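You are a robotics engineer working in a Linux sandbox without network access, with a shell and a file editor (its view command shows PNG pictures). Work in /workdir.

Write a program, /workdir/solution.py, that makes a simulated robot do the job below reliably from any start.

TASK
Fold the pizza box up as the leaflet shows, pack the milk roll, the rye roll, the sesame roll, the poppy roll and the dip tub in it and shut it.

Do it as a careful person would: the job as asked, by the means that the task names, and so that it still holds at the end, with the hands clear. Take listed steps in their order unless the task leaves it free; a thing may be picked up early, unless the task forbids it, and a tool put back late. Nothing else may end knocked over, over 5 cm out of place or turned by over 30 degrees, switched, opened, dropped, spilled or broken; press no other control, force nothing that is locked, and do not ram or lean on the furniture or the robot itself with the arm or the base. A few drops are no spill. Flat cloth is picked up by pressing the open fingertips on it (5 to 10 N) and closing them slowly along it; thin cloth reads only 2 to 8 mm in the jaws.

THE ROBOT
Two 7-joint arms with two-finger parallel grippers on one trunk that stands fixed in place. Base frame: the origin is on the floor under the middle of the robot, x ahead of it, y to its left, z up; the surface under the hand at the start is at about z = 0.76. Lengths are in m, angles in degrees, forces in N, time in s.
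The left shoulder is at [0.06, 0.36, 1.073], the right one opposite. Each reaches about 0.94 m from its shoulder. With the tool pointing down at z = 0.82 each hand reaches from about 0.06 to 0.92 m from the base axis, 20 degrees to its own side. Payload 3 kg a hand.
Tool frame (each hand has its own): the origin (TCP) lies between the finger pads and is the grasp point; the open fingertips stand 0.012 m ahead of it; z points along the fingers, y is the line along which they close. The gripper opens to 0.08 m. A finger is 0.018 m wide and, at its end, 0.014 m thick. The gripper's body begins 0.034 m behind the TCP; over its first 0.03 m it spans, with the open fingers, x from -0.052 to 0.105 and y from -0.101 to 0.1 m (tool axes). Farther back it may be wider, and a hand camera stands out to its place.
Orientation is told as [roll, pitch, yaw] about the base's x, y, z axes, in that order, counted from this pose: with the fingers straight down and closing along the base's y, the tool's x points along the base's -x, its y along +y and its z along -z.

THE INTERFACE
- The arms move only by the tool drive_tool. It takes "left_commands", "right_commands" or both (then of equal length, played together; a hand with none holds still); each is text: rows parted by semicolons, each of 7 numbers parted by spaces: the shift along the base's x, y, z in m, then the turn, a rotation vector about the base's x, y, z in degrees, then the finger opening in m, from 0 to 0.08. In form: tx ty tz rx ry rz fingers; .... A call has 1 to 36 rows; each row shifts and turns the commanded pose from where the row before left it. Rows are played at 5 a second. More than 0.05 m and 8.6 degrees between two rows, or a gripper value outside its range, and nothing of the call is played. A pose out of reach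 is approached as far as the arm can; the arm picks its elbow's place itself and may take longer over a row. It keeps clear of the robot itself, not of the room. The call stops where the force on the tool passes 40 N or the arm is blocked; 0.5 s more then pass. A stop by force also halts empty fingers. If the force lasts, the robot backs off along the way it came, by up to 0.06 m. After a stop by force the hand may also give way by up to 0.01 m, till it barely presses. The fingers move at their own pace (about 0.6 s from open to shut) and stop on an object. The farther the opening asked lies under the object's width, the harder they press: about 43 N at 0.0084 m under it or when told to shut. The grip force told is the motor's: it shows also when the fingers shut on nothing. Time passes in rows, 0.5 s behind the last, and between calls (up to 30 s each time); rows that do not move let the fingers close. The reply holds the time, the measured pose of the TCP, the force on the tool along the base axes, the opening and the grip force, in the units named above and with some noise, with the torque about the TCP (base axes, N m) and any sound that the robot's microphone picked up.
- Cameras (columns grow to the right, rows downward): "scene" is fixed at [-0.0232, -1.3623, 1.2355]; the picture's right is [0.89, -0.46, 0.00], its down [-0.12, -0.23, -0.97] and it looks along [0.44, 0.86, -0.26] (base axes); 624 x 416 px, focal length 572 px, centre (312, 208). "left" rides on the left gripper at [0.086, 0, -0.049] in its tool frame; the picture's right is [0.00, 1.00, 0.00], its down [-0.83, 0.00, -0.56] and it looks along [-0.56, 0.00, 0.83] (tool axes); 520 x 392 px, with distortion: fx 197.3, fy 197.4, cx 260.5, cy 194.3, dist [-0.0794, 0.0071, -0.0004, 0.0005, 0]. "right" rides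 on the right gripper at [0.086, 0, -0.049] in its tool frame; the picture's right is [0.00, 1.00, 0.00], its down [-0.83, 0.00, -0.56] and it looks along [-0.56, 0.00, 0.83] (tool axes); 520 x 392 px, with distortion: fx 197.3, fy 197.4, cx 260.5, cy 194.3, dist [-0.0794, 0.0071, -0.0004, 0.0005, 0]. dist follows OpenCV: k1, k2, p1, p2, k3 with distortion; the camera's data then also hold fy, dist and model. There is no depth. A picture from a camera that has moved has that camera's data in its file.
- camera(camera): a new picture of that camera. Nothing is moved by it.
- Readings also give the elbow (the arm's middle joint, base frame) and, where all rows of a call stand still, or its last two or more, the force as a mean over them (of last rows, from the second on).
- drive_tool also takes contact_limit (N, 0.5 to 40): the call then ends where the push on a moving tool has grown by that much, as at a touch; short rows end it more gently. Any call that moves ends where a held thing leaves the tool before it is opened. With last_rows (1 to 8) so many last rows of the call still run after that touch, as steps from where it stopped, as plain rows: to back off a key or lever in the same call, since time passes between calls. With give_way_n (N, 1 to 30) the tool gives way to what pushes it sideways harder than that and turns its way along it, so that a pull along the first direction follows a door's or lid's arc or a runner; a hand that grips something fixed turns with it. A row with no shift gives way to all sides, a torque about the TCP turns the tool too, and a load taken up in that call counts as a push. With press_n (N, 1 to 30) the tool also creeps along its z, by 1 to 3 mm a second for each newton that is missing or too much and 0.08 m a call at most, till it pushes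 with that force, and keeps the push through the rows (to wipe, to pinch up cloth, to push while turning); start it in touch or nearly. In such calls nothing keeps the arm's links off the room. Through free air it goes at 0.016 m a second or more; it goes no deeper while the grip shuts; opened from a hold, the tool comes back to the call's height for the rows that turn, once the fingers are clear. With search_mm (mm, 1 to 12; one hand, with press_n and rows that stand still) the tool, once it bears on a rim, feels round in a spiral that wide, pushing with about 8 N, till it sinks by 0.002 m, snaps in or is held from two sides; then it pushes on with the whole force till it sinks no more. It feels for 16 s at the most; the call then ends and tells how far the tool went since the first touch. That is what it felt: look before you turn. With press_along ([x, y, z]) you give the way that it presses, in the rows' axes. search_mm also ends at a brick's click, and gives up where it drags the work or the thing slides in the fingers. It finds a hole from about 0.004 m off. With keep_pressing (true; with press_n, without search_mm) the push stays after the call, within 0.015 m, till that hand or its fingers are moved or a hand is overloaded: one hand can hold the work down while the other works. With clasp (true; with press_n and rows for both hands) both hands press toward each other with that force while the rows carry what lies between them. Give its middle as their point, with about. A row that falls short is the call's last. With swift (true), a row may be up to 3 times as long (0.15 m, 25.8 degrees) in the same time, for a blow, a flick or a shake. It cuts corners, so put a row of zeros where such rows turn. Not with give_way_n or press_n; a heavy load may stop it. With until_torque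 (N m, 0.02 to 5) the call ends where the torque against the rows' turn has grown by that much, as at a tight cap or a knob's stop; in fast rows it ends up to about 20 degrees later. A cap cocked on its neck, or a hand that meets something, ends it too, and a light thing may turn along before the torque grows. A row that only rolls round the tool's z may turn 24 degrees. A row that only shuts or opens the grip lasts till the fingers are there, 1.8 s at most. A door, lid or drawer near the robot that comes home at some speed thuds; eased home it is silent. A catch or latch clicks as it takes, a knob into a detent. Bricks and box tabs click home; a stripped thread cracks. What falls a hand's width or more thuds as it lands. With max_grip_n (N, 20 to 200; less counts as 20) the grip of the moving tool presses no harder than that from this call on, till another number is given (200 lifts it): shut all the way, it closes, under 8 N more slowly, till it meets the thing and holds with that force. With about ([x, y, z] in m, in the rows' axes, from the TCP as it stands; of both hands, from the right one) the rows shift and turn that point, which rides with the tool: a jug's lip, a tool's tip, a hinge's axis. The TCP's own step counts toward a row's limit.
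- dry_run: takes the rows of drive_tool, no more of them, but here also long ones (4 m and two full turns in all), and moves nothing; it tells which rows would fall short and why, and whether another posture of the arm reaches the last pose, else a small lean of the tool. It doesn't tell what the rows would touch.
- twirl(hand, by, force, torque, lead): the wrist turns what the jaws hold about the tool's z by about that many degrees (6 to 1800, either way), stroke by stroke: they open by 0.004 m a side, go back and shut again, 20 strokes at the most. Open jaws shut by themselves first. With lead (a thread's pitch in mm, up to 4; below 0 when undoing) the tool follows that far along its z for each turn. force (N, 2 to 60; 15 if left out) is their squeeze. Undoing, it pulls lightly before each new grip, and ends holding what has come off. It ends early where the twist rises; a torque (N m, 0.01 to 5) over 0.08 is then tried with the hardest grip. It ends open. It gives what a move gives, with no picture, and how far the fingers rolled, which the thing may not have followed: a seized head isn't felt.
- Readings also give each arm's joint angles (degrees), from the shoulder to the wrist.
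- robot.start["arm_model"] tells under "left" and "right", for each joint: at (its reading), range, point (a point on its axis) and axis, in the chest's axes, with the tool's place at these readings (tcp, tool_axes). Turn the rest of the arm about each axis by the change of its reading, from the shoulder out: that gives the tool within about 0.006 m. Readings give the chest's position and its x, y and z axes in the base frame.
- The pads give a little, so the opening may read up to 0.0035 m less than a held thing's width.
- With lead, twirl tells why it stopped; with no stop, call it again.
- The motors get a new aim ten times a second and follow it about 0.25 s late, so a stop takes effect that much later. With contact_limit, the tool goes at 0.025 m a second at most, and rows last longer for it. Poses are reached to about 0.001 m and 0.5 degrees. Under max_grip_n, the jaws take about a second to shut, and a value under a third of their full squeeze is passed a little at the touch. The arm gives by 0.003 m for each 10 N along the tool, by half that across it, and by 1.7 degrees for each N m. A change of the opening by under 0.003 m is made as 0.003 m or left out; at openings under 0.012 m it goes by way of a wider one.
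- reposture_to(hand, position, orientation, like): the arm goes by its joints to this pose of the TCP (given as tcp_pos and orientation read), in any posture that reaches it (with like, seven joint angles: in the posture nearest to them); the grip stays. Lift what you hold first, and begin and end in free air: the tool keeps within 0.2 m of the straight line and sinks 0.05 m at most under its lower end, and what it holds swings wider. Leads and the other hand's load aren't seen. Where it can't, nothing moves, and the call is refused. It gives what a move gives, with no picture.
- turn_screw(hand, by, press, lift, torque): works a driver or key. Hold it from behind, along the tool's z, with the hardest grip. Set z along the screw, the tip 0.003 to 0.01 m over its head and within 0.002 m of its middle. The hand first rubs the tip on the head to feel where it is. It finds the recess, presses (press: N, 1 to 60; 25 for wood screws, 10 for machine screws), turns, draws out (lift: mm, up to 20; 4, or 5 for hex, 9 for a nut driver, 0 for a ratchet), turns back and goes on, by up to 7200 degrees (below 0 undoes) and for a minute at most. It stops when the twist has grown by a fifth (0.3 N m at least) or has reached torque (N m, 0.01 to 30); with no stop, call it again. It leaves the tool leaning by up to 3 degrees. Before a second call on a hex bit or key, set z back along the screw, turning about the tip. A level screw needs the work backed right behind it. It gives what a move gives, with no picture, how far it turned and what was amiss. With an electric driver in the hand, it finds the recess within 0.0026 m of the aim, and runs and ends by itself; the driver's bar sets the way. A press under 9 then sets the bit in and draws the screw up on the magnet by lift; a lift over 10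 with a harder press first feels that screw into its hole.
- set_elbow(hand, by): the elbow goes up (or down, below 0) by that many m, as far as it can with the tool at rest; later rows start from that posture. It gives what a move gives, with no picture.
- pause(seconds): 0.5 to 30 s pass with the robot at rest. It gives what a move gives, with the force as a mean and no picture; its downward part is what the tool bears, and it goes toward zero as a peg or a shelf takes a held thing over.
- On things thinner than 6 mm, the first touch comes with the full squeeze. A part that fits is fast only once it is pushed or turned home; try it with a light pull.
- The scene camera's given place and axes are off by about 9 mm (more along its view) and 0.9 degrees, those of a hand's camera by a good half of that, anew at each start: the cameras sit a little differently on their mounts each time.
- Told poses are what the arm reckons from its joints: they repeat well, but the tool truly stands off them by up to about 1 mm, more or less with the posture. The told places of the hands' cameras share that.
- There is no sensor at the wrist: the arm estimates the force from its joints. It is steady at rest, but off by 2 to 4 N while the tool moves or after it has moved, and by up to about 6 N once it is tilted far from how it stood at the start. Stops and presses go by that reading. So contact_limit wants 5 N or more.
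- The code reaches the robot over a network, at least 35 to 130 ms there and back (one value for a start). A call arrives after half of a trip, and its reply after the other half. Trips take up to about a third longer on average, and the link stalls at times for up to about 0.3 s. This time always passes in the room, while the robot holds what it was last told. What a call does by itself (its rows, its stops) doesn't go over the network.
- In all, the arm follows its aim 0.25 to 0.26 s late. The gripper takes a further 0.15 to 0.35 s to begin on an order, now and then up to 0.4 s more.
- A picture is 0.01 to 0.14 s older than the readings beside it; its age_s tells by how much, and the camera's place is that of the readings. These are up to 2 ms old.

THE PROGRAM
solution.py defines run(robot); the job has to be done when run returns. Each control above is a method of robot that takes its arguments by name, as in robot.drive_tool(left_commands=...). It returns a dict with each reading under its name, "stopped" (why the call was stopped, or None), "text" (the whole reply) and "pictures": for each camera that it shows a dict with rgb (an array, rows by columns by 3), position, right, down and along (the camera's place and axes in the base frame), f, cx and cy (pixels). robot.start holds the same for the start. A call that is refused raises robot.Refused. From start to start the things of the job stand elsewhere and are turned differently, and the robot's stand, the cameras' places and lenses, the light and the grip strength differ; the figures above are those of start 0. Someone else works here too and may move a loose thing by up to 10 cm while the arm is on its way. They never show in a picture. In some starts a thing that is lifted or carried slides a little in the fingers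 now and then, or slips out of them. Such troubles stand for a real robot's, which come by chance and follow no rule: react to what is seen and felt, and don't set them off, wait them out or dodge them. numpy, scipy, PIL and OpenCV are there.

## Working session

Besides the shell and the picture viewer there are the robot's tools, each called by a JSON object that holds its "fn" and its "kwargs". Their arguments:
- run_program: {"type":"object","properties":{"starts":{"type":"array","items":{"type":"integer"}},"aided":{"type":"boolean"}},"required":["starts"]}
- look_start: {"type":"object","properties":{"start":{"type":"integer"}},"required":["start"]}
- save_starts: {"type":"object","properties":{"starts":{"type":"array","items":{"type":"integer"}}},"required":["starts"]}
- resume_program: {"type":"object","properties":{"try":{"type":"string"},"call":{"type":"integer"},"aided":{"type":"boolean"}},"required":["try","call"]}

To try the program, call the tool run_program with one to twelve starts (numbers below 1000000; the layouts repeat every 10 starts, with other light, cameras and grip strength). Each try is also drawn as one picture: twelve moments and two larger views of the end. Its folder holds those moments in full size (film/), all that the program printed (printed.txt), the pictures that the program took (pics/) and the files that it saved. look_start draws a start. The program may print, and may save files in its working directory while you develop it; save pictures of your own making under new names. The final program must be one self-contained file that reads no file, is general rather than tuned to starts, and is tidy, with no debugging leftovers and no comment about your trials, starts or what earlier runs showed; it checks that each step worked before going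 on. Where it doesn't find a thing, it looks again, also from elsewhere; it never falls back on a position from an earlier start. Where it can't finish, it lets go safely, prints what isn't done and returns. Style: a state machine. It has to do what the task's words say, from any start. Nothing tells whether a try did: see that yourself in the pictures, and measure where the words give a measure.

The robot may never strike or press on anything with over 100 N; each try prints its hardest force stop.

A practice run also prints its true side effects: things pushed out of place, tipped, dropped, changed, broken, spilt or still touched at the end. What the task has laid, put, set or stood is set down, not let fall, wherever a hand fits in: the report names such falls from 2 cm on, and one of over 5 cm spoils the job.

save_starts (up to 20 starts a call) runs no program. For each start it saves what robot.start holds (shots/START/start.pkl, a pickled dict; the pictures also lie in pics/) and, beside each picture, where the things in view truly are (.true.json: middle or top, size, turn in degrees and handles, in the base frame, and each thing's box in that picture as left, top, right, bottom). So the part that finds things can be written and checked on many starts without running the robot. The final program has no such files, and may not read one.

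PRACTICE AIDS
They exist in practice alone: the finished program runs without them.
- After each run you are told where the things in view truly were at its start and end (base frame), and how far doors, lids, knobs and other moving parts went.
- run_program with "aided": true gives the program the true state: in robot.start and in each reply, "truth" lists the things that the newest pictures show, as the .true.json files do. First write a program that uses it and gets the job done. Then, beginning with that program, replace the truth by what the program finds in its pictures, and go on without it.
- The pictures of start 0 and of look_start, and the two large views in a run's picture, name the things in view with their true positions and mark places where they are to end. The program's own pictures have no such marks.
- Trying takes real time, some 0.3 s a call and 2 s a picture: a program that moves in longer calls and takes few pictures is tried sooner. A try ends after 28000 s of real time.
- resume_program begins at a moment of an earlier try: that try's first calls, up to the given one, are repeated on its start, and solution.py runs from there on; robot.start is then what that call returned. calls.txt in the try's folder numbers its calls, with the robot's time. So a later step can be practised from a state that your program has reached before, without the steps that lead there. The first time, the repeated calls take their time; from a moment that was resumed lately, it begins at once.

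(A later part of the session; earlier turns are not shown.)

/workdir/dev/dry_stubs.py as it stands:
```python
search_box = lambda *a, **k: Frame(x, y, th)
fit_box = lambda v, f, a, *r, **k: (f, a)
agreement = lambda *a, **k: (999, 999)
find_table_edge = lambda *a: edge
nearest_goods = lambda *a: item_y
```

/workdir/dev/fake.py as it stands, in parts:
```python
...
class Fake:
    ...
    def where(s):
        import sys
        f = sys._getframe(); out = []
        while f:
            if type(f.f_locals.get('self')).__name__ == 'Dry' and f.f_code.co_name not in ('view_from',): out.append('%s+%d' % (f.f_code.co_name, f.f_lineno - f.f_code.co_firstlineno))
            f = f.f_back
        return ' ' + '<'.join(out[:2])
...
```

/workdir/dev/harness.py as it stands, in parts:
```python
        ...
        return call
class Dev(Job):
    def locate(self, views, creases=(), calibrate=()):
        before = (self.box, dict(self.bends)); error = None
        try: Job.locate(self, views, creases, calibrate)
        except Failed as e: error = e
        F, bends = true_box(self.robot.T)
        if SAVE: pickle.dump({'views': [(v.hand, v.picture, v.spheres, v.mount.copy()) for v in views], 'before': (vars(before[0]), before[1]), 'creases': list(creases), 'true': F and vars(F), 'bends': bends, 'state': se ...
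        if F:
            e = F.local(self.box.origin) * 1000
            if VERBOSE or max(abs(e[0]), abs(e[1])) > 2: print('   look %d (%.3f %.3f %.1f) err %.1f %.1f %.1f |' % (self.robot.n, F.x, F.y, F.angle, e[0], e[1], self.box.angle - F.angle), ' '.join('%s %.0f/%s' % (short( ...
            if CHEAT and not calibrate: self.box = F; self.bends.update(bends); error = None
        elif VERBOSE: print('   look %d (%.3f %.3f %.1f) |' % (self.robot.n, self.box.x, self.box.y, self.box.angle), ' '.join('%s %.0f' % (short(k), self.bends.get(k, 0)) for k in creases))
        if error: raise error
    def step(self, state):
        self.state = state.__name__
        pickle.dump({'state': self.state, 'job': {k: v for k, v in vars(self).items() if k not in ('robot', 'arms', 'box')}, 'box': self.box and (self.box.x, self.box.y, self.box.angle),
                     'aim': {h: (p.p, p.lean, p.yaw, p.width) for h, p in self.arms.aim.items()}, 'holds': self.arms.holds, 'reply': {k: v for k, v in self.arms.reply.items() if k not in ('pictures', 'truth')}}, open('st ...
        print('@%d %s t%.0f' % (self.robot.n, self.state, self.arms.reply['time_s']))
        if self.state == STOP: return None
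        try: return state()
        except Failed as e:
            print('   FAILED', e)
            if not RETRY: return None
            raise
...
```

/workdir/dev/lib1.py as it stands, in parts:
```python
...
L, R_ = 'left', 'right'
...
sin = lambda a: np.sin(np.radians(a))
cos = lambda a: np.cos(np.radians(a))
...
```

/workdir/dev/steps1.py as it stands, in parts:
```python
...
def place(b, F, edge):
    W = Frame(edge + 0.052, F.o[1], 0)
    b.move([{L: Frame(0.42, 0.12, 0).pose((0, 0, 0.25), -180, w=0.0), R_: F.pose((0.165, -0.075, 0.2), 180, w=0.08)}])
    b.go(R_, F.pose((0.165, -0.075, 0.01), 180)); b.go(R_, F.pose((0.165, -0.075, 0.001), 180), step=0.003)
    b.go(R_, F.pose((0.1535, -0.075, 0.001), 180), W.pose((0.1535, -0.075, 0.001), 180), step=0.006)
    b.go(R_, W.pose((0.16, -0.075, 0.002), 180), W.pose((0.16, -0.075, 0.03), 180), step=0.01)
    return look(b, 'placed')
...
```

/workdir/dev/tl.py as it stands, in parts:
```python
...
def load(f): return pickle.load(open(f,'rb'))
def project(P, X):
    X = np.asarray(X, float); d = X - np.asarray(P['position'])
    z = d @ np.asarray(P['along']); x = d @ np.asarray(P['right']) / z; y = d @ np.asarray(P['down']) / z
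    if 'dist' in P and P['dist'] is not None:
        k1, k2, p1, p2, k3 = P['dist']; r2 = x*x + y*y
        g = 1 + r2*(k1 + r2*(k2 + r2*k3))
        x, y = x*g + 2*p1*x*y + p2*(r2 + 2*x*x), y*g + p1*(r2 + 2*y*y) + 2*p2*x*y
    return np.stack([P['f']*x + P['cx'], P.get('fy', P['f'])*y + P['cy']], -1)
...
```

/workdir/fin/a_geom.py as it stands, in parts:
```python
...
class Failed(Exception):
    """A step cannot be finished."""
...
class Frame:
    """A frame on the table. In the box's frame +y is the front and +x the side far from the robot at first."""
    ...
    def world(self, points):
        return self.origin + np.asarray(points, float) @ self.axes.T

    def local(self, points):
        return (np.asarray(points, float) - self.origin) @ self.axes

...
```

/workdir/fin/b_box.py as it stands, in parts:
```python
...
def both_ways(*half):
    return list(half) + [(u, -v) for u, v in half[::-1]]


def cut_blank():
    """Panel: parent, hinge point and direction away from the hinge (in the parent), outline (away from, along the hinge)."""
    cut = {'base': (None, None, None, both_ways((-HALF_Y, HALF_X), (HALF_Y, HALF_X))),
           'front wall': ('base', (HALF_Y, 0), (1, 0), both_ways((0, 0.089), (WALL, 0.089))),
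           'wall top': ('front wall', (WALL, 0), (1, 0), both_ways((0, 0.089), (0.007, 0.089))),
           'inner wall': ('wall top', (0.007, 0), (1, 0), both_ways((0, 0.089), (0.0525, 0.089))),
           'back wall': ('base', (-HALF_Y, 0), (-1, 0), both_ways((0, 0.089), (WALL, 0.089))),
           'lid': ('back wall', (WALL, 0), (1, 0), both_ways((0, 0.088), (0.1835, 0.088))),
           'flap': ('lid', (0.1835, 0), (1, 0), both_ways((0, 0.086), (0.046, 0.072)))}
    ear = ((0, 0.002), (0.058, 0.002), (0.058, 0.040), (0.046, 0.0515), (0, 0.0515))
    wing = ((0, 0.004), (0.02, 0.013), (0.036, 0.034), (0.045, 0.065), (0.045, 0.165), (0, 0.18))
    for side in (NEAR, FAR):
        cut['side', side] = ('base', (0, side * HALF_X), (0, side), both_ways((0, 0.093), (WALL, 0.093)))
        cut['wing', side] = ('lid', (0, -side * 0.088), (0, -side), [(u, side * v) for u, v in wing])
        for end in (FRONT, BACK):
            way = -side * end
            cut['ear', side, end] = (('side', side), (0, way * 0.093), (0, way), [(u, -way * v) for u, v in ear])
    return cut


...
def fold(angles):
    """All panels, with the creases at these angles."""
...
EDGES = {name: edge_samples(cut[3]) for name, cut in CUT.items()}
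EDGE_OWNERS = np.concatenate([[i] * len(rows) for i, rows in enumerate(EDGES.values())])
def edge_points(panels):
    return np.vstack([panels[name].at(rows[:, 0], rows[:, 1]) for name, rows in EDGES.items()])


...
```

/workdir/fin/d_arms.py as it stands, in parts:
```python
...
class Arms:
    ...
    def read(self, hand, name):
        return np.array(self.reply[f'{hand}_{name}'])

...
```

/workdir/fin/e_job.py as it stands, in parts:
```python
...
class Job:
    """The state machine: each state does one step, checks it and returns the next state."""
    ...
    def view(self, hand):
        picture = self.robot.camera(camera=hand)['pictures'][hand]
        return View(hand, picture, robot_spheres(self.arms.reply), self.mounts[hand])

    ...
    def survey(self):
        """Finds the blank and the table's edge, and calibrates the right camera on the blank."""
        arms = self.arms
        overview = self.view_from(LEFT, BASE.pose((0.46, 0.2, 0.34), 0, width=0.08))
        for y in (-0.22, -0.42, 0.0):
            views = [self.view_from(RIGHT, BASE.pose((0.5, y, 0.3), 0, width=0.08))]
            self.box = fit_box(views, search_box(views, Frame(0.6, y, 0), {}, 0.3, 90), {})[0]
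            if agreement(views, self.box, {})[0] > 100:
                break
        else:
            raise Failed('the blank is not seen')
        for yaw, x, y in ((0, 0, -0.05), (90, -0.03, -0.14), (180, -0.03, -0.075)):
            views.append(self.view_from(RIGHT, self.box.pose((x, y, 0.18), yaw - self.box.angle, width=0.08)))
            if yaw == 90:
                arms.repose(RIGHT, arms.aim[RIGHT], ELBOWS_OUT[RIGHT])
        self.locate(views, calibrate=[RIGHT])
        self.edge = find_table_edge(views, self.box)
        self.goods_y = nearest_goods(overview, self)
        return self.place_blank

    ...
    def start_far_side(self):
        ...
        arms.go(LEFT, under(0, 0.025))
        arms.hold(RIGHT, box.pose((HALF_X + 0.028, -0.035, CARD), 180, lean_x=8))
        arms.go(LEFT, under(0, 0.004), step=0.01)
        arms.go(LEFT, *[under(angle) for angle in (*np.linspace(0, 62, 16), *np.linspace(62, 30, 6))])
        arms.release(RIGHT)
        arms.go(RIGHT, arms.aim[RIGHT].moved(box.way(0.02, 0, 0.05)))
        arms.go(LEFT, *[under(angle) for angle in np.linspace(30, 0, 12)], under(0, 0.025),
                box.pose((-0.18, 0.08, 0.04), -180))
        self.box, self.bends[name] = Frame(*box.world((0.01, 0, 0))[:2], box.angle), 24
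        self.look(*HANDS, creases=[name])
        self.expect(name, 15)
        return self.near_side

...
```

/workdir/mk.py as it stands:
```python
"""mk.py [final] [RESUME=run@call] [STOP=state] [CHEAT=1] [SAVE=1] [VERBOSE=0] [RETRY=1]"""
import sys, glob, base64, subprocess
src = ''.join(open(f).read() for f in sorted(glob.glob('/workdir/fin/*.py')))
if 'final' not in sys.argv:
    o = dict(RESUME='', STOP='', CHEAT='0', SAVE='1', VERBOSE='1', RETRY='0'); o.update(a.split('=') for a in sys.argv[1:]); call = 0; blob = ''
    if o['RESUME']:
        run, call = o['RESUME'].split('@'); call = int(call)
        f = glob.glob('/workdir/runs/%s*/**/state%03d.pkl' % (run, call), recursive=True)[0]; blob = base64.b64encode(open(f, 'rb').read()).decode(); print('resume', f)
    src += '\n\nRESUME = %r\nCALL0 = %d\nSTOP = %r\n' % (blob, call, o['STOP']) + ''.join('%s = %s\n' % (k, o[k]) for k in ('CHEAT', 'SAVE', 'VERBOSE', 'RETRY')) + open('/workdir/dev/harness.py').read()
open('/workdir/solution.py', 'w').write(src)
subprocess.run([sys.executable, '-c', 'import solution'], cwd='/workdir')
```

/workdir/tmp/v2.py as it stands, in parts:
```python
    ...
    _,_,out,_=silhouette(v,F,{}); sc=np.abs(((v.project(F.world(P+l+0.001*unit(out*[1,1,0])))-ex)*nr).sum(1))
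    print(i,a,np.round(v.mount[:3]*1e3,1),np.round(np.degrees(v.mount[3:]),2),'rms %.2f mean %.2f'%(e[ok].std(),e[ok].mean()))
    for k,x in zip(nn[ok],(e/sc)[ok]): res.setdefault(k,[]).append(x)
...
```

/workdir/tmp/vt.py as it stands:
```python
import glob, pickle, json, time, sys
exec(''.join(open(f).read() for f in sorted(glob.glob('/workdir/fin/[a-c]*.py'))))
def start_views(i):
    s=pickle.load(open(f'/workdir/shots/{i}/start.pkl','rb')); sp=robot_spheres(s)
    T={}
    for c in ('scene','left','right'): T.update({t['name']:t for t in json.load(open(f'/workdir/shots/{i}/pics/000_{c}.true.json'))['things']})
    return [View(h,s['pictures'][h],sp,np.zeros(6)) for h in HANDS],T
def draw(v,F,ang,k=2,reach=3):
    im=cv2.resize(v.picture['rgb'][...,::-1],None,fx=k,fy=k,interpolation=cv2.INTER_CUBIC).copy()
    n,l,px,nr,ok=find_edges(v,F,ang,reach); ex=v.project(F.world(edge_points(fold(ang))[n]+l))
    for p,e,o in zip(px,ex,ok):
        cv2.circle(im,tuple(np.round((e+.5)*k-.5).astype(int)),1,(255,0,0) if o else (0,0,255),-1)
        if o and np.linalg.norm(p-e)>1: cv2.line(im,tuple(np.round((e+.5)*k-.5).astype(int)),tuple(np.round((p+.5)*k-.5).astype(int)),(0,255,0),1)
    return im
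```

View /workdir/tmp/v.png

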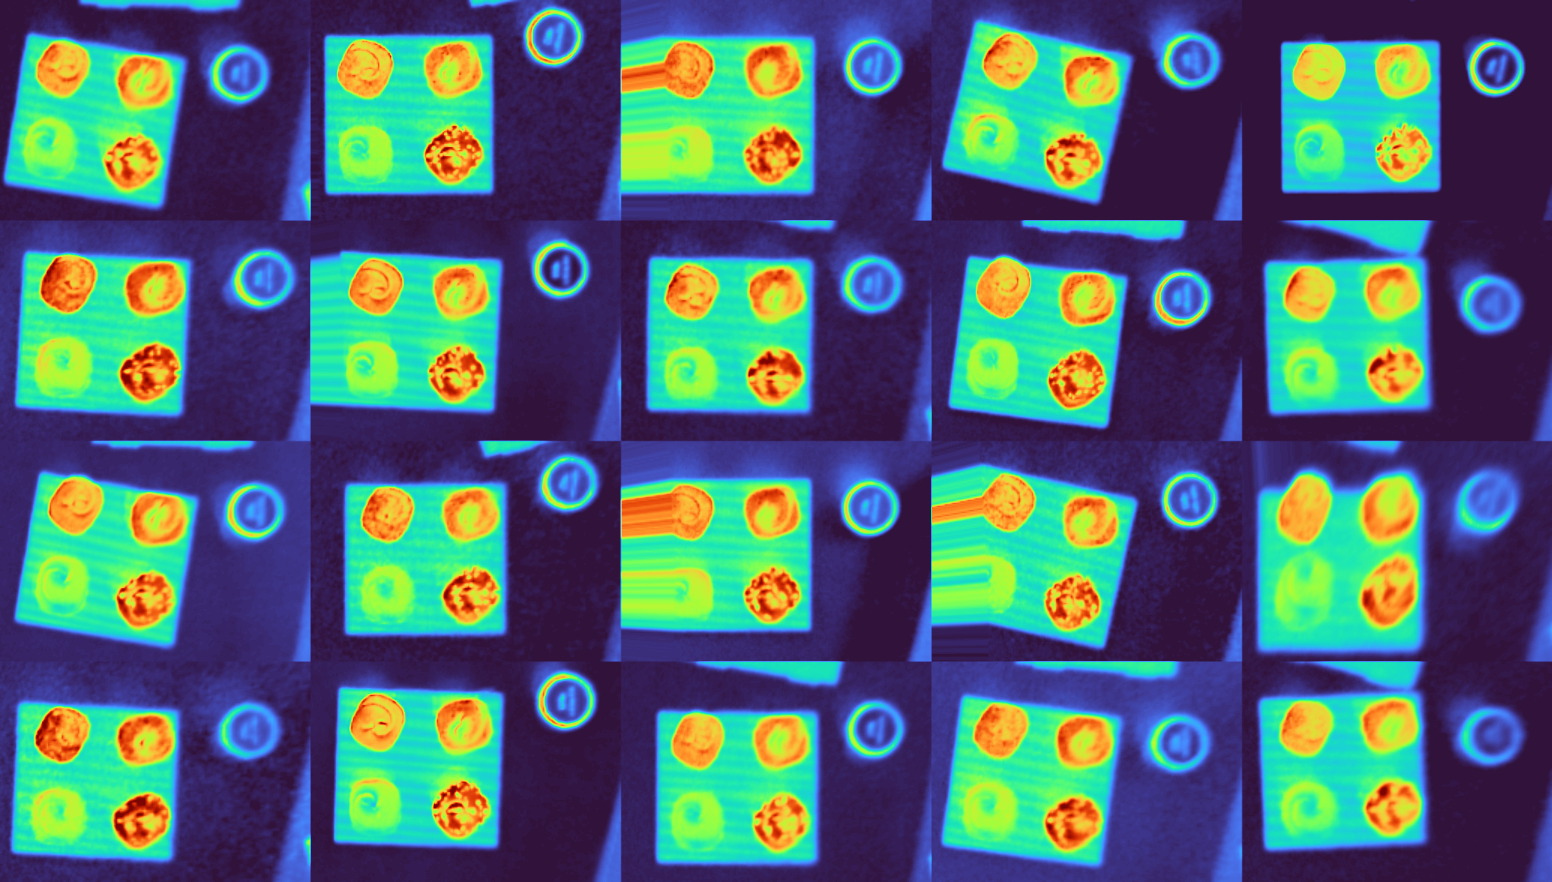

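```bash
cd /workdir && python - <<'E'
s=open('fin/c_see.py').read()
s=s.replace('''        self.rgb = picture['rgb'].astype(np.float32) + 4
        self.warmth = np.log(self.rgb[..., 0] / self.rgb[..., 2])
''','''        self.rgb = picture['rgb'].astype(np.float32) + 4
''').replace('''        light = self.rgb[:len(self.rgb) * 2 // 3, :, 2]
        white = light > np.percentile(light, 88)
        self.white = np.median(self.warmth[:len(light)][white]) if white.any() else 0.0
''','''        top = self.rgb[:len(self.rgb) * 2 // 3].reshape(-1, 3)
        self.rgb /= np.median(top[top[:, 2] >= np.percentile(top[:, 2], 88)], 0)
''').replace("(rows, columns) = self.project(points), self.warmth.shape","(rows, columns) = self.project(points), self.rgb.shape[:2]")
s=s.replace("warmth = np.log(rgb[..., 0] / rgb[..., 2]) - view.white","warmth = tints(rgb)[..., 0]").replace("warm = view.warmth - view.white > 0.35","warm = tints(view.rgb)[..., 0] > 0.3")
s=s.replace("rise[i] > 50","rise[i] > 0.35")
s=s.replace('''class View:
    """A hand camera's picture. `mount`''','''def tints(rgb):
    """Warmth (red over blue), redness (red over green) and lightness, as logarithms."""
    red, green, blue = np.moveaxis(np.log(rgb), -1, 0)
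    return np.stack([red - blue, red - green, red], -1)


class View:
    """A hand camera's picture, with the table's colour as white. `mount`''').replace(" corrects the camera's told place (shift, turn) in its own axes."," corrects the camera's told place.")
s+='''

TUB = 'dip tub'
ROLLS = {'milk roll': (0.65, 0.18, -0.18), 'rye roll': (0.96, 0.41, -0.78),
         'sesame roll': (1.03, 0.36, -0.31), 'poppy roll': (0.93, 0.26, -0.24)}
GOODS = (*ROLLS, TUB)
PIXEL = 0.002


def plan_of(view, low, high, height):
    """The view as a plan of the level at a height: its points, their tints, and which of them are shown."""
    points = np.stack(np.meshgrid(*(np.arange(a, b, PIXEL) for a, b in zip(low, high)), TABLE_Z + height), -1)[:, :, 0]
    return points, tints(view.sample(view.rgb, view.project(points))).astype(np.float32), view.shows(points, 2)


def around(image, radius, count=16):
    """For each pixel, the image's values on a circle round it."""
    shifts = [np.float32([[1, 0, radius / PIXEL * cos(a)], [0, 1, radius / PIXEL * sin(a)]]) for a in np.arange(count) * 360 / count]
    return np.array([cv2.warpAffine(image, shift, image.shape[1::-1], borderMode=cv2.BORDER_REPLICATE) for shift in shifts])


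def find_goods(view, low, high):
    """The goods that a view shows between two corners: their places by name."""
    found = {}
    points, tint, shown = plan_of(view, low, high, 0.026)
    whole = around(shown.astype(np.float32), 0.028).min(0) > 0.9
    red = cv2.GaussianBlur(tint[..., 1], (0, 0), 0.7)
    ring = np.percentile(around(red, 0.024) - around(red, 0.016), 25, 0) * whole * (cv2.blur(tint[..., 0], (13, 13)) < 0.35)
    if ring.max() > 0.08:
        found[TUB] = points.reshape(-1, 3)[ring.argmax(), :2]
    points, tint, shown = plan_of(view, low, high, 0.022)
    warm = cv2.GaussianBlur(tint[..., 0], (0, 0), 1.5)
    body = np.mean([around(cv2.blur(tint, (3, 3)), radius).mean(0) for radius in (0.008, 0.014, 0.019)], 0)
    rise = np.percentile(np.percentile(around(warm, 0.018), 25, 0) - around(warm, 0.036), 25, 0) * whole
    scale = card_warmth(tint[..., 0][shown]) / 0.5
    misfits = np.array([np.linalg.norm((body - vec(*colour) * (scale, scale, 1)) / (0.1, 0.04, 0.2), axis=-1) for colour in ROLLS.values()])
    peaks = (rise >= cv2.dilate(rise, np.ones((15, 15)))) & (rise > 0.04 * scale)
    for i, name in enumerate(ROLLS):
        merit = peaks * (misfits.argmin(0) == i) * (misfits[i] < 3) * rise
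        if merit.any():
            found[name] = points.reshape(-1, 3)[merit.argmax(), :2]
            DEBUG.append((name, merit.max(), misfits[i].ravel()[merit.argmax()], np.sort(merit.ravel())[-2]))
    DEBUG.append((TUB, ring.max(), 0, 0))
    return found


def card_warmth(warmth):
    card = warmth[(warmth > 0.33) & (warmth < 0.65)]
    return float(np.median(card)) if len(card) > 500 else 0.5

DEBUG = []
'''
open('fin/c_see.py','w').write(s)
s=open('fin/e_job.py').read()
s=s.replace("        self.goods_y = nearest_goods(overview, self)\n",'''        goods = find_goods(overview, (self.edge, self.box.y + 0.1), (self.edge + 0.4, self.box.y + 0.6))
        if len(goods) < 4:
            raise Failed('the rolls and the tub are not seen')
        self.goods_y = min(y for _, y in goods.values())
''')
open('fin/e_job.py','w').write(s)
E
sed -i 's/^nearest_goods.*/find_goods = lambda *a: {k: vec(edge + 0.1, item_y) for k in GOODS}/' dev/dry_stubs.py
cat > tmp/v3.py <<'E'
exec(open('/workdir/tmp/vt.py').read())
EDGE=[.4,.4,.35,.4,.4,.5,.35,.4,.4,.5]
for i in range(20):
    V,T=start_views(i); y=T['pizza box']['centre'][1]; t=time.time(); DEBUG.clear()
    G=find_goods(V[0],(EDGE[i%10],y+0.1),(EDGE[i%10]+0.4,y+0.6)); D={d[0]:d[1:] for d in DEBUG}
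    print(i,'%.1fs'%(time.time()-t),' | '.join('%s %s'%(k[:3],'%2.0f %.2f %.1f %.2f'%(np.linalg.norm(G[k]-T[k]['centre'][:2])*1000,*D[k]) if k in G else '----') for k in GOODS))
E
python tmp/v3.py
```

```text
0 0.2s mil 15 0.17 0.4 -0.00 | rye 15 0.49 1.4 -0.00 | ses 14 0.48 1.0 -0.00 | pop 17 0.45 1.0 0.06 | dip 17 0.24 0.0 0.00
1 0.1s mil 311 0.25 2.5 0.16 | rye 13 0.45 0.4 -0.00 | ses 11 0.54 0.9 -0.00 | pop 13 0.45 0.3 -0.00 | dip  9 0.48 0.0 0.00
2 0.1s mil 310 0.21 1.9 -0.00 | rye  7 0.31 1.3 -0.00 | ses  4 0.51 0.5 -0.00 | pop  5 0.43 0.5 -0.00 | dip  1 0.33 0.0 0.00
3 0.1s mil 14 0.20 1.2 -0.00 | rye  2 0.45 0.9 -0.00 | ses  6 0.53 0.6 -0.00 | pop  4 0.43 0.7 0.23 | dip  3 0.23 0.0 0.00
4 0.1s mil 14 0.17 1.7 -0.00 | rye  9 0.43 1.2 -0.00 | ses  7 0.47 1.0 -0.00 | pop  5 0.43 0.6 -0.00 | dip  8 0.41 0.0 0.00
5 0.1s mil  9 0.18 1.2 0.06 | rye  9 0.52 2.0 -0.00 | ses  5 0.59 1.2 -0.00 | pop  7 0.47 0.9 -0.00 | dip  9 0.25 0.0 0.00
6 0.1s mil 293 0.21 2.4 0.14 | rye  6 0.48 1.3 -0.00 | ses  3 0.53 0.9 -0.00 | pop  9 0.43 0.6 0.06 | dip  5 0.41 0.0 0.00
7 0.1s mil 325 0.24 2.5 0.18 | rye  3 0.47 1.1 -0.00 | ses  1 0.52 1.4 -0.00 | pop  5 0.45 0.9 -0.00 | dip  5 0.21 0.0 0.00
8 0.1s mil 324 0.31 1.5 0.18 | rye  7 0.49 0.4 -0.00 | ses  2 0.51 0.6 -0.00 | pop  5 0.46 0.6 0.08 | dip  2 0.45 0.0 0.00
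9 0.1s mil  2 0.18 0.7 -0.00 | rye  4 0.43 1.0 -0.00 | ses  2 0.49 0.9 -0.00 | pop  3 0.43 1.1 -0.00 | dip  4 0.14 0.0 0.00
10 0.1s mil 11 0.17 0.6 -0.00 | rye  4 0.49 0.4 -0.00 | ses  2 0.49 0.1 -0.00 | pop  4 0.45 0.2 -0.00 | dip  2 0.32 0.0 0.00
11 0.1s mil 319 0.29 1.9 0.18 | rye  9 0.49 0.9 -0.00 | ses  5 0.54 0.5 -0.00 | pop  5 0.47 0.4 -0.00 | dip  6 0.29 0.0 0.00
12 0.1s mil 313 0.25 2.3 -0.00 | rye ---- | ses  1 0.54 0.3 -0.00 | pop  7 0.44 0.3 -0.00 | dip  3 0.38 0.0 0.00
13 0.1s mil ---- | rye  4 0.43 0.3 -0.00 | ses  4 0.55 0.1 -0.00 | pop  8 0.43 0.2 -0.00 | dip  3 0.40 0.0 0.00
14 0.1s mil 302 0.27 2.5 0.13 | rye  7 0.43 0.6 -0.00 | ses 12 0.39 0.6 -0.00 | pop  5 0.38 0.5 -0.00 | dip  6 0.10 0.0 0.00
15 0.1s mil  8 0.21 1.2 0.18 | rye 14 0.54 1.8 -0.00 | ses 10 0.62 1.4 -0.00 | pop  9 0.50 0.9 -0.00 | dip 10 0.15 0.0 0.00
16 0.1s mil  9 0.17 0.5 -0.00 | rye  9 0.46 0.8 -0.00 | ses  7 0.52 0.7 -0.00 | pop  7 0.43 0.3 -0.00 | dip  9 0.45 0.0 0.00
17 0.1s mil 323 0.29 1.9 0.16 | rye 13 0.47 1.2 -0.00 | ses 10 0.48 0.4 -0.00 | pop 12 0.46 0.4 0.06 | dip 11 0.30 0.0 0.00
18 0.1s mil 335 0.26 2.5 0.16 | rye  8 0.45 0.7 -0.00 | ses  9 0.53 0.8 -0.00 | pop  7 0.43 0.7 -0.00 | dip  6 0.23 0.0 0.00
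19 0.1s mil 10 0.16 0.3 0.08 | rye  5 0.44 1.5 -0.00 | ses  9 0.51 1.2 -0.00 | pop  6 0.40 0.5 0.08 | dip  9 0.13 0.0 0.00
```

```bash
cd /workdir && sed -i 's/(self.edge + 0.4, self.box.y + 0.6)/(self.edge + 0.33, self.box.y + 0.55)/' fin/e_job.py && python - <<'E'
s=open('dev/harness.py').read()
s=s.replace("class Dev(Job):\n","""class Dev(Job):
    def view(self, hand):
        v = Job.view(self, hand)
        if SAVE and hand == LEFT and self.state in ('survey', 'pack', 'fetch', 'stow', 'take_stock'):
            pickle.dump({'view': (v.hand, v.picture, v.spheres, v.mount.copy()), 'true': {k: t for k, t in self.robot.T.items() if k in GOODS}, 'box': self.box and vars(self.box), 'edge': self.edge, 'state': self.state}, open('goods%03d.pkl' % self.robot.n, 'wb'))
        return v
""")
open('dev/harness.py','w').write(s)
E
python mk.py CHEAT=1
```

```text
(no output)
```

{"fn": "run_program", "kwargs": {"starts": [6], "aided": true}}

```text
start 6: the program ran to its end; ended at 370 s after 190 calls; force stops 0; side effects: none; picture: runs/046_start6/film.png
truly, at the start (base frame, m): pizza box middle [0.552, -0.187, 0.761], turned 150.0 degrees; milk roll middle [0.435, 0.242, 0.782], turned -88.0 degrees; pizza box inside top [0.551, -0.189, 0.763], turned 150.0 degrees; rye roll middle [0.439, 0.158, 0.781], turned -63.0 degrees; sesame roll middle [0.521, 0.246, 0.781], turned -38.0 degrees; poppy roll middle [0.525, 0.162, 0.781], turned -13.0 degrees; dip tub middle [0.625, 0.14, 0.773], turned -90.0 degrees; pizza box leaflet middle [0.78, 0.26, 0.893], turned -75.0 degrees; bread board middle [0.48, 0.202, 0.764], turned -88.0 degrees; pizza box right side middle [0.449, -0.129, 0.761], turned to 0.0 degrees (shut 90.0, open 0.0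); pizza box back wall middle [0.491, -0.295, 0.761], turned to -0.0 degrees (shut 90.0, open 0.0); pizza box front wall middle [0.613, -0.08, 0.761], turned to -0.0 degrees (shut 90.0, open 0.0); pizza box right back ear middle [0.389, -0.236, 0.761], turned to 0.0 degrees (shut 90.0, open 0.0); pizza box left side middle [0.655, -0.246, 0.761], turned to 0.0 degrees (shut 90.0, open 0.0); pizza box right front ear middle [0.51, -0.023, 0.761], turned to -0.0 degrees (shut 90.0, open 0.0); pizza box wall top middle [0.628, -0.054, 0.761], turned to -0.0 degrees (shut 90.0, open 0.0)
truly, at the end (base frame, m): pizza box middle [0.398, -0.148, 0.761], turned -180.0 degrees; milk roll middle [0.435, 0.242, 0.782], turned -88.0 degrees; pizza box inside top [0.398, -0.15, 0.763], turned -180.0 degrees; rye roll middle [0.439, 0.158, 0.781], turned -63.0 degrees; sesame roll middle [0.521, 0.246, 0.781], turned -38.0 degrees; poppy roll middle [0.525, 0.162, 0.781], turned -13.0 degrees; dip tub middle [0.625, 0.14, 0.773], turned -90.0 degrees; pizza box wall top middle [0.398, -0.055, 0.815], turned to 82.8 degrees (shut 90.0, open 0.0); pizza box front wall middle [0.398, -0.051, 0.788], turned to 89.5 degrees (shut 90.0, open 0.0); pizza box inner wall middle [0.398, -0.059, 0.789], turned to 96.4 degrees (shut 90.0, open 0.0); pizza box right front ear middle [0.335, -0.055, 0.789], turned to 89.6 degrees (shut 90.0, open 0.0); pizza box lid middle [0.399, -0.39, 0.762], turned to -0.5 degrees (shut 90.0, open 0.0); pizza box back wall middle [0.398, -0.272, 0.762], turned to 0.4 degrees (shut 90.0, open 0.0); pizza box right back ear middle [0.336, -0.244, 0.789], turned to 85.7 degrees (shut 90.0, open 0.0); pizza box left back ear middle [0.461, -0.243, 0.788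], turned to 86.2 degrees (shut 90.0, open 0.0); pizza box left lid wing middle [0.507, -0.393, 0.762], turned to 1.1 degrees (shut 90.0, open 0.0)
truly, parts that move: pizza box right side turns from 90 (shut) to 0 (open) degrees: 0 at the start, 0 to 155.3 on the way, 87.6 at the end; pizza box back wall turns from 90 (shut) to 0 (open) degrees: -0 at the start, -0.1 to 9.1 on the way, 0.4 at the end; pizza box front wall turns from 90 (shut) to 0 (open) degrees: -0 at the start, -0.4 to 90.5 on the way, 89.5 at the end; pizza box right back ear turns from 90 (shut) to 0 (open) degrees: 0 at the start, -59.7 to 162.4 on the way, 85.7 at the end; pizza box left side turns from 90 (shut) to 0 (open) degrees: 0 at the start, -0.1 to 156.6 on the way, 88.7 at the end; pizza box right front ear turns from 90 (shut) to 0 (open) degrees: -0 at the start, -52.4 to 163 on the way, 89.6 at the end; pizza box wall top turns from 90 (shut) to 0 (open) degrees: -0 at the start, -0 to 97.3 on the way, 82.8 at the end; pizza box left back ear turns from 90 (shut) to 0 (open) degrees: 0 at the start, -56 to 162.6 on the way, 86.2 at the end
@0 survey t0
   look 11 (0.552 -0.187 -29.7) err -0.2 0.2 1.2 | 
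@11 place_blank t17
   look 18 (0.433 -0.164 -6.0) err 0.1 -1.0 1.1 | 
@18 place_blank t34
   look 24 (0.409 -0.163 -0.9) err -0.3 -0.7 0.8 | 
@24 place_blank t44
   look 30 (0.400 -0.163 -0.2) err 0.1 -0.3 0.9 | 
@30 place_blank t53
@30 start_far_side t53
   look 33 (0.400 -0.163 -0.2) err -1.4 -1.5 0.9 | 
   look 40 (0.400 -0.163 -0.2) err -1.2 -0.3 0.8 | 
   look 56 (0.424 -0.163 -2.8) err -0.3 -0.7 1.4 | sf 22/?
@56 near_side t99
   look 76 (0.427 -0.163 -3.7) err -1.5 -1.2 0.9 | sn 86/? sf 25/? enF -25/-25 enB -27/-28
@76 far_side t134
   look 94 (0.425 -0.164 -4.3) err 1.0 -0.8 0.5 | sn 82/87 sf 92/89 efF -28/-31 efB -29/?
@94 back_ears t166
   look 98 (0.425 -0.164 -4.3) err 2.3 0.7 0.5 | 
   look 107 (0.530 -0.150 0.0) err 0.6 -1.1 0.9 | sn 85/? sf 91/?
   look 120 (0.529 -0.153 -1.0) err -1.5 1.7 1.2 | sn 83/84 sf 84/86 efB 87/86 enB 87/?
@120 front_ears t225
   look 124 (0.529 -0.152 -0.8) err 3.3 1.2 0.5 | 
   look 133 (0.398 -0.150 0.2) err 0.5 1.2 0.6 | sn 80/? sf 91/?
   look 145 (0.396 -0.148 1.0) err 3.0 -1.0 0.3 | sn 80/? sf 86/? efF 87/86 enF 87/?
@145 square_sides t282
   look 155 (0.396 -0.149 0.9) err 2.0 1.0 0.3 | sn 88/? sf 93/?
@155 front_wall t299
   look 166 (0.399 -0.148 0.0) err 3.9 1.8 1.2 | fw 40/?
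@166 inner_wall t326
@171 lock_tabs t345
   look 190 (0.398 -0.148 0.0) err -1.2 1.2 1.2 | fw 91/90
```

```bash
cd /workdir && ls runs/046_start6 | tr '\n' ' '; cat >> tmp/vt.py <<'E'
def load_look(f):
    d=pickle.load(open(f,'rb')); mounts={}
    d['V']=[View(h,p,s,mounts.setdefault(h,m)) for h,p,s,m in d['views']]
    fr=lambda q: q and Frame(q['x'],q['y'],q['angle'])
    d['F0'],d['A0'],d['F']=fr(d['before'][0]),d['before'][1],fr(d['true']); return d
E
cat > tmp/v4.py <<'E'
exec(open('/workdir/tmp/vt.py').read())
ims=[]
for f in sys.argv[1:]:
    d=load_look(f); F,_=fit_box(d['V'],d['F0'],{},calibrate=HANDS); print(F.x,F.y,F.angle,[(v.hand,(v.mount*[1e3,1e3,1e3,57,57,57]).round(1)) for v in d['V'][::3]])
    g=0.0005; xs=np.arange(-0.16,0.16,g); ys=np.arange(-0.39,0.225,g); L=np.stack(np.meshgrid(ys,xs),-1); P=np.stack([L[...,1],L[...,0],np.full(L.shape[:2],0.0015)],-1); W=F.world(P)
    for v in d['V']:
        px=v.project(W); res=np.linalg.norm(np.gradient(px,axis=0),axis=-1)*np.linalg.norm(np.gradient(px,axis=1),axis=-1); w=v.shows(W)*res**2
        ims.append((v.sample(v.rgb,px)*w[...,None],w))
im=sum(a for a,w in ims)/(sum(w for a,w in ims)[...,None]+1e-12); im=np.clip(im[...,::-1]*230,0,255).astype(np.uint8).copy()
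im=cv2.resize(im,None,fx=1.5,fy=1.5,interpolation=cv2.INTER_CUBIC)
for p in edge_points(fold({})): cv2.circle(im,(round(((p[1]+0.39)/g+.5)*1.5-.5),round(((p[0]+0.16)/g+.5)*1.5-.5)),1,(255,0,0),-1)
cv2.imwrite('/workdir/tmp/v.png',im)
E
python tmp/v4.py $(find runs/046_start6 -name look011.pkl -o -name look040.pkl)
```

```text
calls.txt film film.png goods002.pkl look011.pkl look018.pkl look024.pkl look030.pkl look033.pkl look040.pkl look056.pkl look076.pkl look094.pkl look098.pkl look107.pkl look120.pkl look124.pkl look133.pkl look145.pkl look155.pkl look166.pkl look190.pkl pics printed.txt solution.py state000.pkl state011.pkl state018.pkl state024.pkl state030.pkl state056.pkl state076.pkl state094.pkl state120.pkl state145.pkl state155.pkl state166.pkl state171.pkl 0.5523059086676113 -0.18657882149097826 -28.44954691244256 [('right', array([-0.1, -3.4,  2.2,  0.3,  0.7, -0.9])), ('right', array([-0.1, -3.4,  2.2,  0.3,  0.7, -0.9]))]
0.3981718405652661 -0.16344264895188088 0.41356209339528105 [('right', array([-1.9, -1.5,  7.6,  0.2,  0.7, -0.4])), ('left', array([ 3.7, -2.7,  3.4, -1. , -0.4, -0.5]))]
```

View /workdir/tmp/v.png

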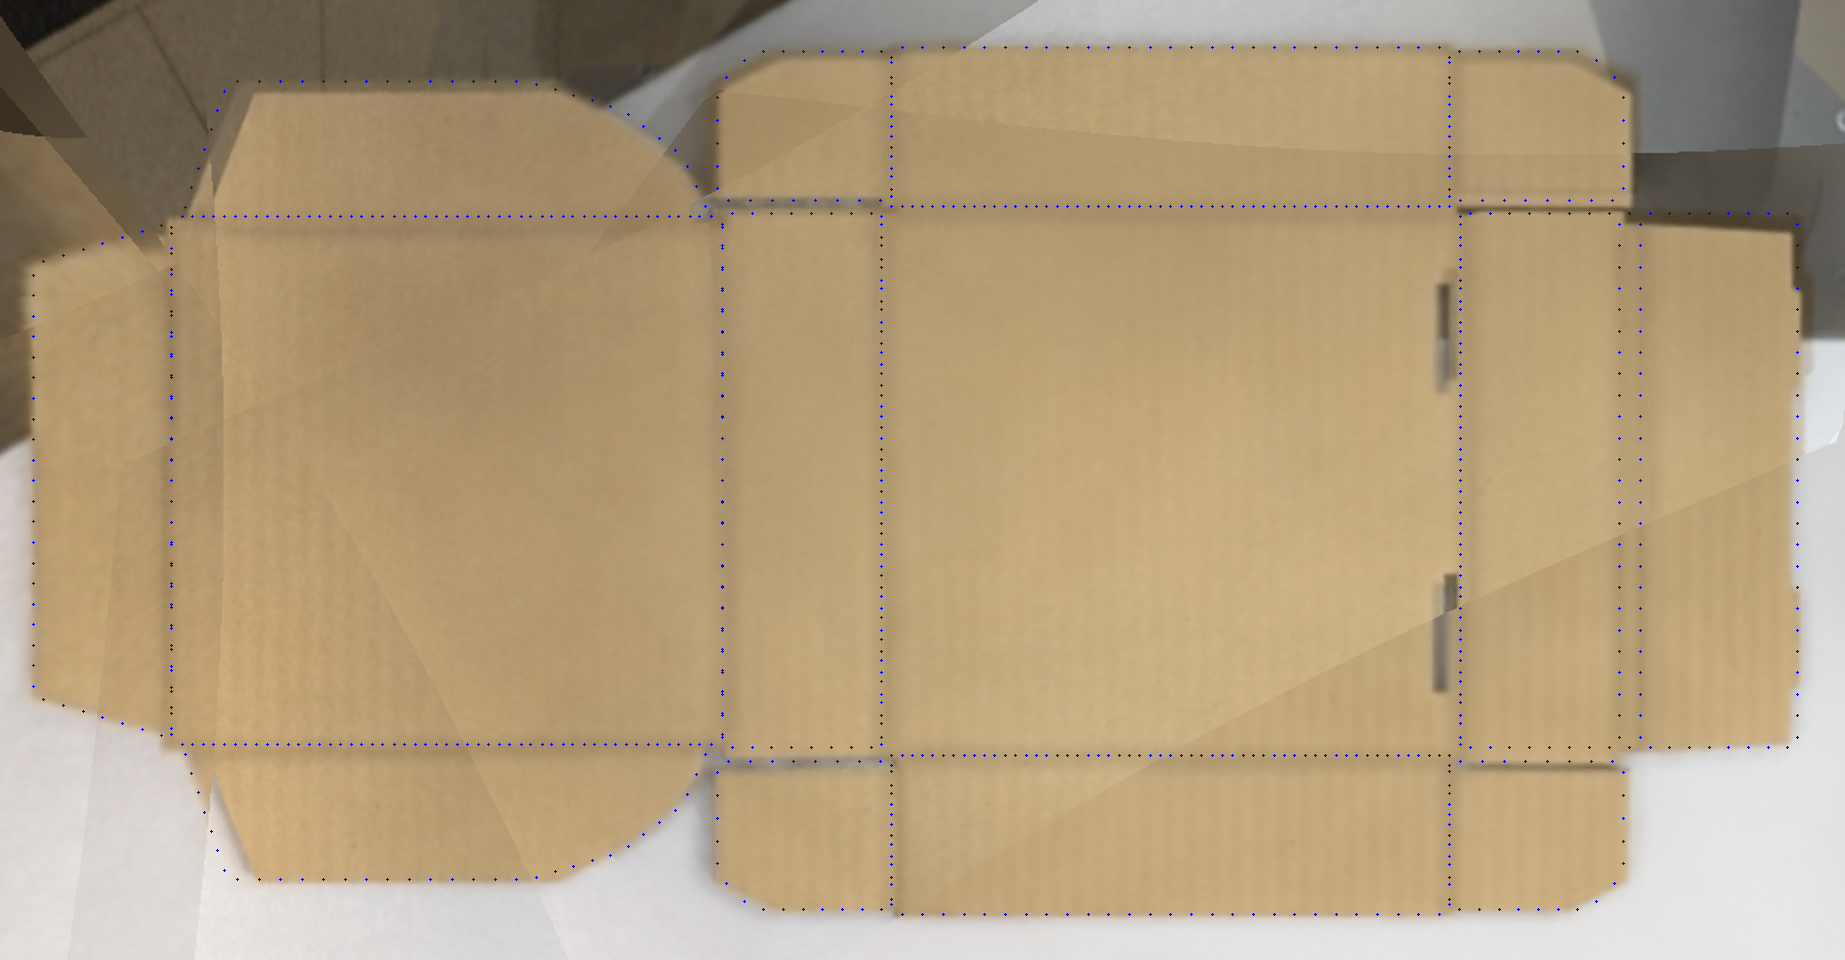

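```bash
cd /workdir && python - <<'E'
s=open('fin/c_see.py').read()
a=s.index("    warmth = tints(rgb)[..., 0]\n"); b=s.index("def fit_box")
s=s[:a]+'''    card = rgb[..., 0] - rgb[..., 2]
    inner = sum(card[:, i:i - 12] for i in range(4)) / 4
    outer = sum(card[:, i:len(steps) - 12 + i] for i in range(9, 13)) / 4
    drop = np.where((outer < 0.55 * inner) & (tints(rgb)[:, 2:-10, 0] > 0.3), inner - outer, 0)
    best, each = np.argmax(drop * (1 - 0.3 * np.abs(steps[6:-6]) / reach), 1), np.arange(len(numbers))
    high, low = inner[each, best], outer[each, best]
    window = card[each[:, None], best[:, None] + np.arange(13)]
    share = np.clip((window - low[:, None]) / np.maximum(high - low, 0.01)[:, None], 0, 1)
    offset = steps[best] + 0.5 * (share.sum(1) - 0.5)
    return numbers, lips, pixels + offset[:, None] * normals, normals, drop[each, best] > 0.08


'''+s[b:]
s=s.replace("diff_step=None, max_nfev=12","max_nfev=20")
open('fin/c_see.py','w').write(s)
s=open('fin/b_box.py').read()
s=s.replace("(0.045, 0.165), (0, 0.18))","(0.045, 0.157), (0, 0.178))")
open('fin/b_box.py','w').write(s)
E
cat > tmp/v5.py <<'E'
exec(open('/workdir/tmp/vt.py').read())
# per-view free fit; residual by edge sample
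names=list(EDGES); acc={}
for f in sys.argv[1:]:
    d=load_look(f); F,_=fit_box(d['V'],d['F0'],{},calibrate=HANDS); print(f[-22:],'%.4f %.4f %.2f'%(F.x,F.y,F.angle), d['F'] and '%.4f %.4f %.2f'%(d['F'].x,d['F'].y,d['F'].angle),[(v.hand,(v.mount*[1e3,1e3,1e3,57,57,57]).round(1).tolist()) for v in d['V'][-1:]])
    for v in d['V']:
        G,_=fit_box([v],F,{}); n,l,px,nr,ok=find_edges(v,F,{},3); ex=v.project(F.world(edge_points(fold({}))[n]+l)); r=((px-ex)*nr).sum(1)[ok]
        print('   ',v.hand,ok.sum(),len(ok),'rms %.2f'%np.sqrt(np.mean(r**2)),(F.local(G.origin)[:2]*1000).round(1),'%.2f'%(G.angle-F.angle))
        w=View(v.hand,v.picture,v.spheres,v.mount.copy()); G,_=fit_box([w],F,{},calibrate=HANDS)
        n,l,px,nr,ok=find_edges(w,G,{},4); P=edge_points(fold({}))[n]+l; _,_,out,_=silhouette(w,G,{}); ex=w.project(G.world(P)); k=((w.project(G.world(P+0.001*out))-ex)*nr).sum(1)
        for i,r,kk in zip(n[ok],(((px-ex)*nr).sum(1)/k)[ok],k[ok]): acc.setdefault(i,[]).append((r,kk))
rows=np.vstack(list(EDGES.values()))
for j,name in enumerate(names):
    t=['(%.0f,%.0f)%.1f'%(rows[i,0]*1000,rows[i,1]*1000,np.average(np.array(acc[i])[:,0],weights=np.array(acc[i])[:,1]**2)) for i in np.flatnonzero(EDGE_OWNERS==j) if i in acc]
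    if t: print(name,' '.join(t[::2] if len(t)>12 else t))
E
python tmp/v5.py $(find runs/046_start6 -name look011.pkl -o -name look040.pkl)
```

```text
046_start6/look011.pkl 0.5522 -0.1875 -28.83 0.5524 -0.1870 -29.70 [('right', [1.6, -3.0, 3.0, 0.4, 0.4, -0.6])]
    right 218 223 rms 0.68 [-0.1  1. ] 0.00
    right 174 175 rms 0.65 [ 0.1 -0.2] -0.03
    right 173 179 rms 0.64 [-0.1 -0.5] 0.15
    right 164 194 rms 0.89 [0.  0.2] -0.06
046_start6/look040.pkl 0.4003 -0.1643 0.53 0.3997 -0.1633 -0.18 [('left', [2.0, -1.1, 0.9, -0.8, -0.0, -0.7])]
    right 155 162 rms 0.46 [-0. -0.] 0.01
    left 131 141 rms 0.96 [ 0.1 -0.3] -0.10
    left 171 223 rms 1.14 [0.1 2.4] -0.00
    left 166 195 rms 0.92 [-0.   1.2] 0.10
wall top (4,89)-0.0 (4,-89)0.3
inner wall (3,89)-0.2 (16,89)-0.7 (30,89)-1.3 (43,89)-2.1 (52,85)-1.7 (52,71)-1.7 (52,57)0.4 (52,43)0.4 (52,28)-1.9 (52,14)-1.8 (52,-0)-1.8 (52,-14)-1.2 (52,-28)-1.3 (52,-43)0.7 (52,-57)0.8 (52,-71)-0.9 (52,-85)-1.3 (43,-89)-1.6 (30,-89)-0.8 (16,-89)-0.3 (3,-89)0.2
lid (4,88)-0.1 (180,88)0.1 (184,84)-0.5 (184,-84)-0.1 (180,-88)0.9 (4,-88)0.3
flap (3,85)-2.1 (16,81)-2.3 (30,77)-0.5 (43,73)-0.5 (46,62)0.1 (46,48)0.0 (46,34)-0.0 (46,21)0.1 (46,7)-0.4 (46,-7)-0.2 (46,-21)-0.2 (46,-34)-0.1 (46,-48)-0.1 (46,-62)-0.2 (43,-73)-0.3 (30,-77)-0.7 (16,-81)-1.3 (3,-85)-1.2
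('side', -1) (53,90)0.1 (53,76)0.1 (53,62)0.1 (53,48)0.1 (53,34)0.2 (53,21)0.1 (53,7)0.0 (53,-7)0.0 (53,-21)0.1 (53,-34)0.0 (53,-48)0.0 (53,-62)0.1 (53,-76)0.2 (53,-90)-0.0
('wing', -1) (3,-6)-0.6 (17,-12)-0.5 (26,-21)-0.7 (34,-31)-1.4 (39,-43)0.2 (42,-56)2.0 (45,-69)-0.1 (45,-83)-0.0 (45,-97)-0.2 (45,-118)0.0 (45,-132)-0.1 (45,-146)0.0 (42,-158)1.0 (29,-164)0.2 (16,-170)-0.3 (3,-176)-0.1
('ear', -1, 1) (58,-6)0.9 (58,-21)1.3 (58,-36)1.4 (49,-49)-1.0 (36,-52)-0.0 (23,-52)-0.0 (10,-52)-0.0
('ear', -1, -1) (58,6)-0.5 (58,21)0.0 (58,36)-0.0 (49,49)-1.2 (36,52)-0.0 (23,52)0.0 (10,52)0.0
('side', 1) (53,90)-0.0 (53,76)0.2 (53,62)0.2 (53,48)0.2 (53,34)0.2 (53,21)0.1 (53,7)0.1 (53,-7)0.1 (53,-21)0.1 (53,-34)0.1 (53,-48)0.1 (53,-62)0.1 (53,-76)0.1 (53,-90)0.0
('wing', 1) (3,6)-0.0 (17,12)-0.8 (26,21)-0.8 (34,31)-1.3 (39,43)0.1 (42,56)1.9 (45,69)-0.0 (45,83)0.0 (45,97)0.1 (45,111)0.0 (45,125)0.1 (45,139)0.1 (45,153)0.1 (35,162)0.4 (22,167)-0.1 (10,174)-0.8
('ear', 1, 1) (58,6)0.7 (58,21)1.0 (58,36)0.9 (49,49)-1.3 (36,52)-0.1 (23,52)-0.1 (10,52)-0.2
('ear', 1, -1) (58,-6)-0.3 (58,-21)0.2 (58,-36)0.0 (49,-49)-1.8 (36,-52)0.0 (23,-52)0.0 (10,-52)-0.1
```

```bash
cd /workdir && python - <<'E'
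s=open('fin/b_box.py').read()
s=s.replace("both_ways((0, 0.089), (0.0525, 0.089))","both_ways((0, 0.089), (0.051, 0.0868))")
s=s.replace("(0.1835, 0.088)","(0.184, 0.088)").replace("('lid', (0.1835, 0), (1, 0), both_ways((0, 0.086), (0.046, 0.072)))","('lid', (0.184, 0), (1, 0), both_ways((0, 0.0843), (0.046, 0.072)))")
s=s.replace("ear = ((0, 0.002), (0.058, 0.002), (0.058, 0.040), (0.046, 0.0515), (0, 0.0515))","ear = ((0, 0.002), (0.0585, 0.002), (0.0585, 0.0415), (0.042, 0.0515), (0, 0.0515))")
s=s.replace("wing = ((0, 0.004), (0.02, 0.013), (0.036, 0.034), (0.045, 0.065), (0.045, 0.157), (0, 0.178))","wing = ((0, 0.0052), (0.015, 0.0115), (0.03, 0.0275), (0.039, 0.0432), (0.045, 0.058), (0.045, 0.158), (0, 0.178))")
open('fin/b_box.py','w').write(s)
s=open('fin/e_job.py').read()
s=s.replace("for yaw, x, y in ((0, 0, -0.05), (90, -0.03, -0.14), (180, -0.03, -0.075)):","for yaw, x, y in ((0, 0, -0.22), (0, 0, 0.04), (90, -0.03, -0.15), (180, -0.03, -0.22), (180, -0.03, 0.04)):")
s=s.replace("box.world((0.01, 0, 0))","box.world((0.018, 0, 0))")
open('fin/e_job.py','w').write(s)
E
cat > tmp/v6.py <<'E'
exec(open('/workdir/tmp/vt.py').read())
ims=[]
for f in sys.argv[1:]:
    d=load_look(f); F,A=fit_box(d['V'],d['F0'],d['A0'],d['creases']); 
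    for v in d['V']: ims.append(draw(v,F,A,k=1.25))
while len(ims)%3: ims.append(ims[0]*0)
cv2.imwrite('/workdir/tmp/v.png',np.vstack([np.hstack(ims[i:i+3]) for i in range(0,len(ims),3)]))
E
R=runs/046_start6; python tmp/v6.py $R/look076.pkl $R/look094.pkl $R/look120.pkl $R/look145.pkl $R/look166.pkl $R/look155.pkl $R/look098.pkl
```

```text
(no output)
```

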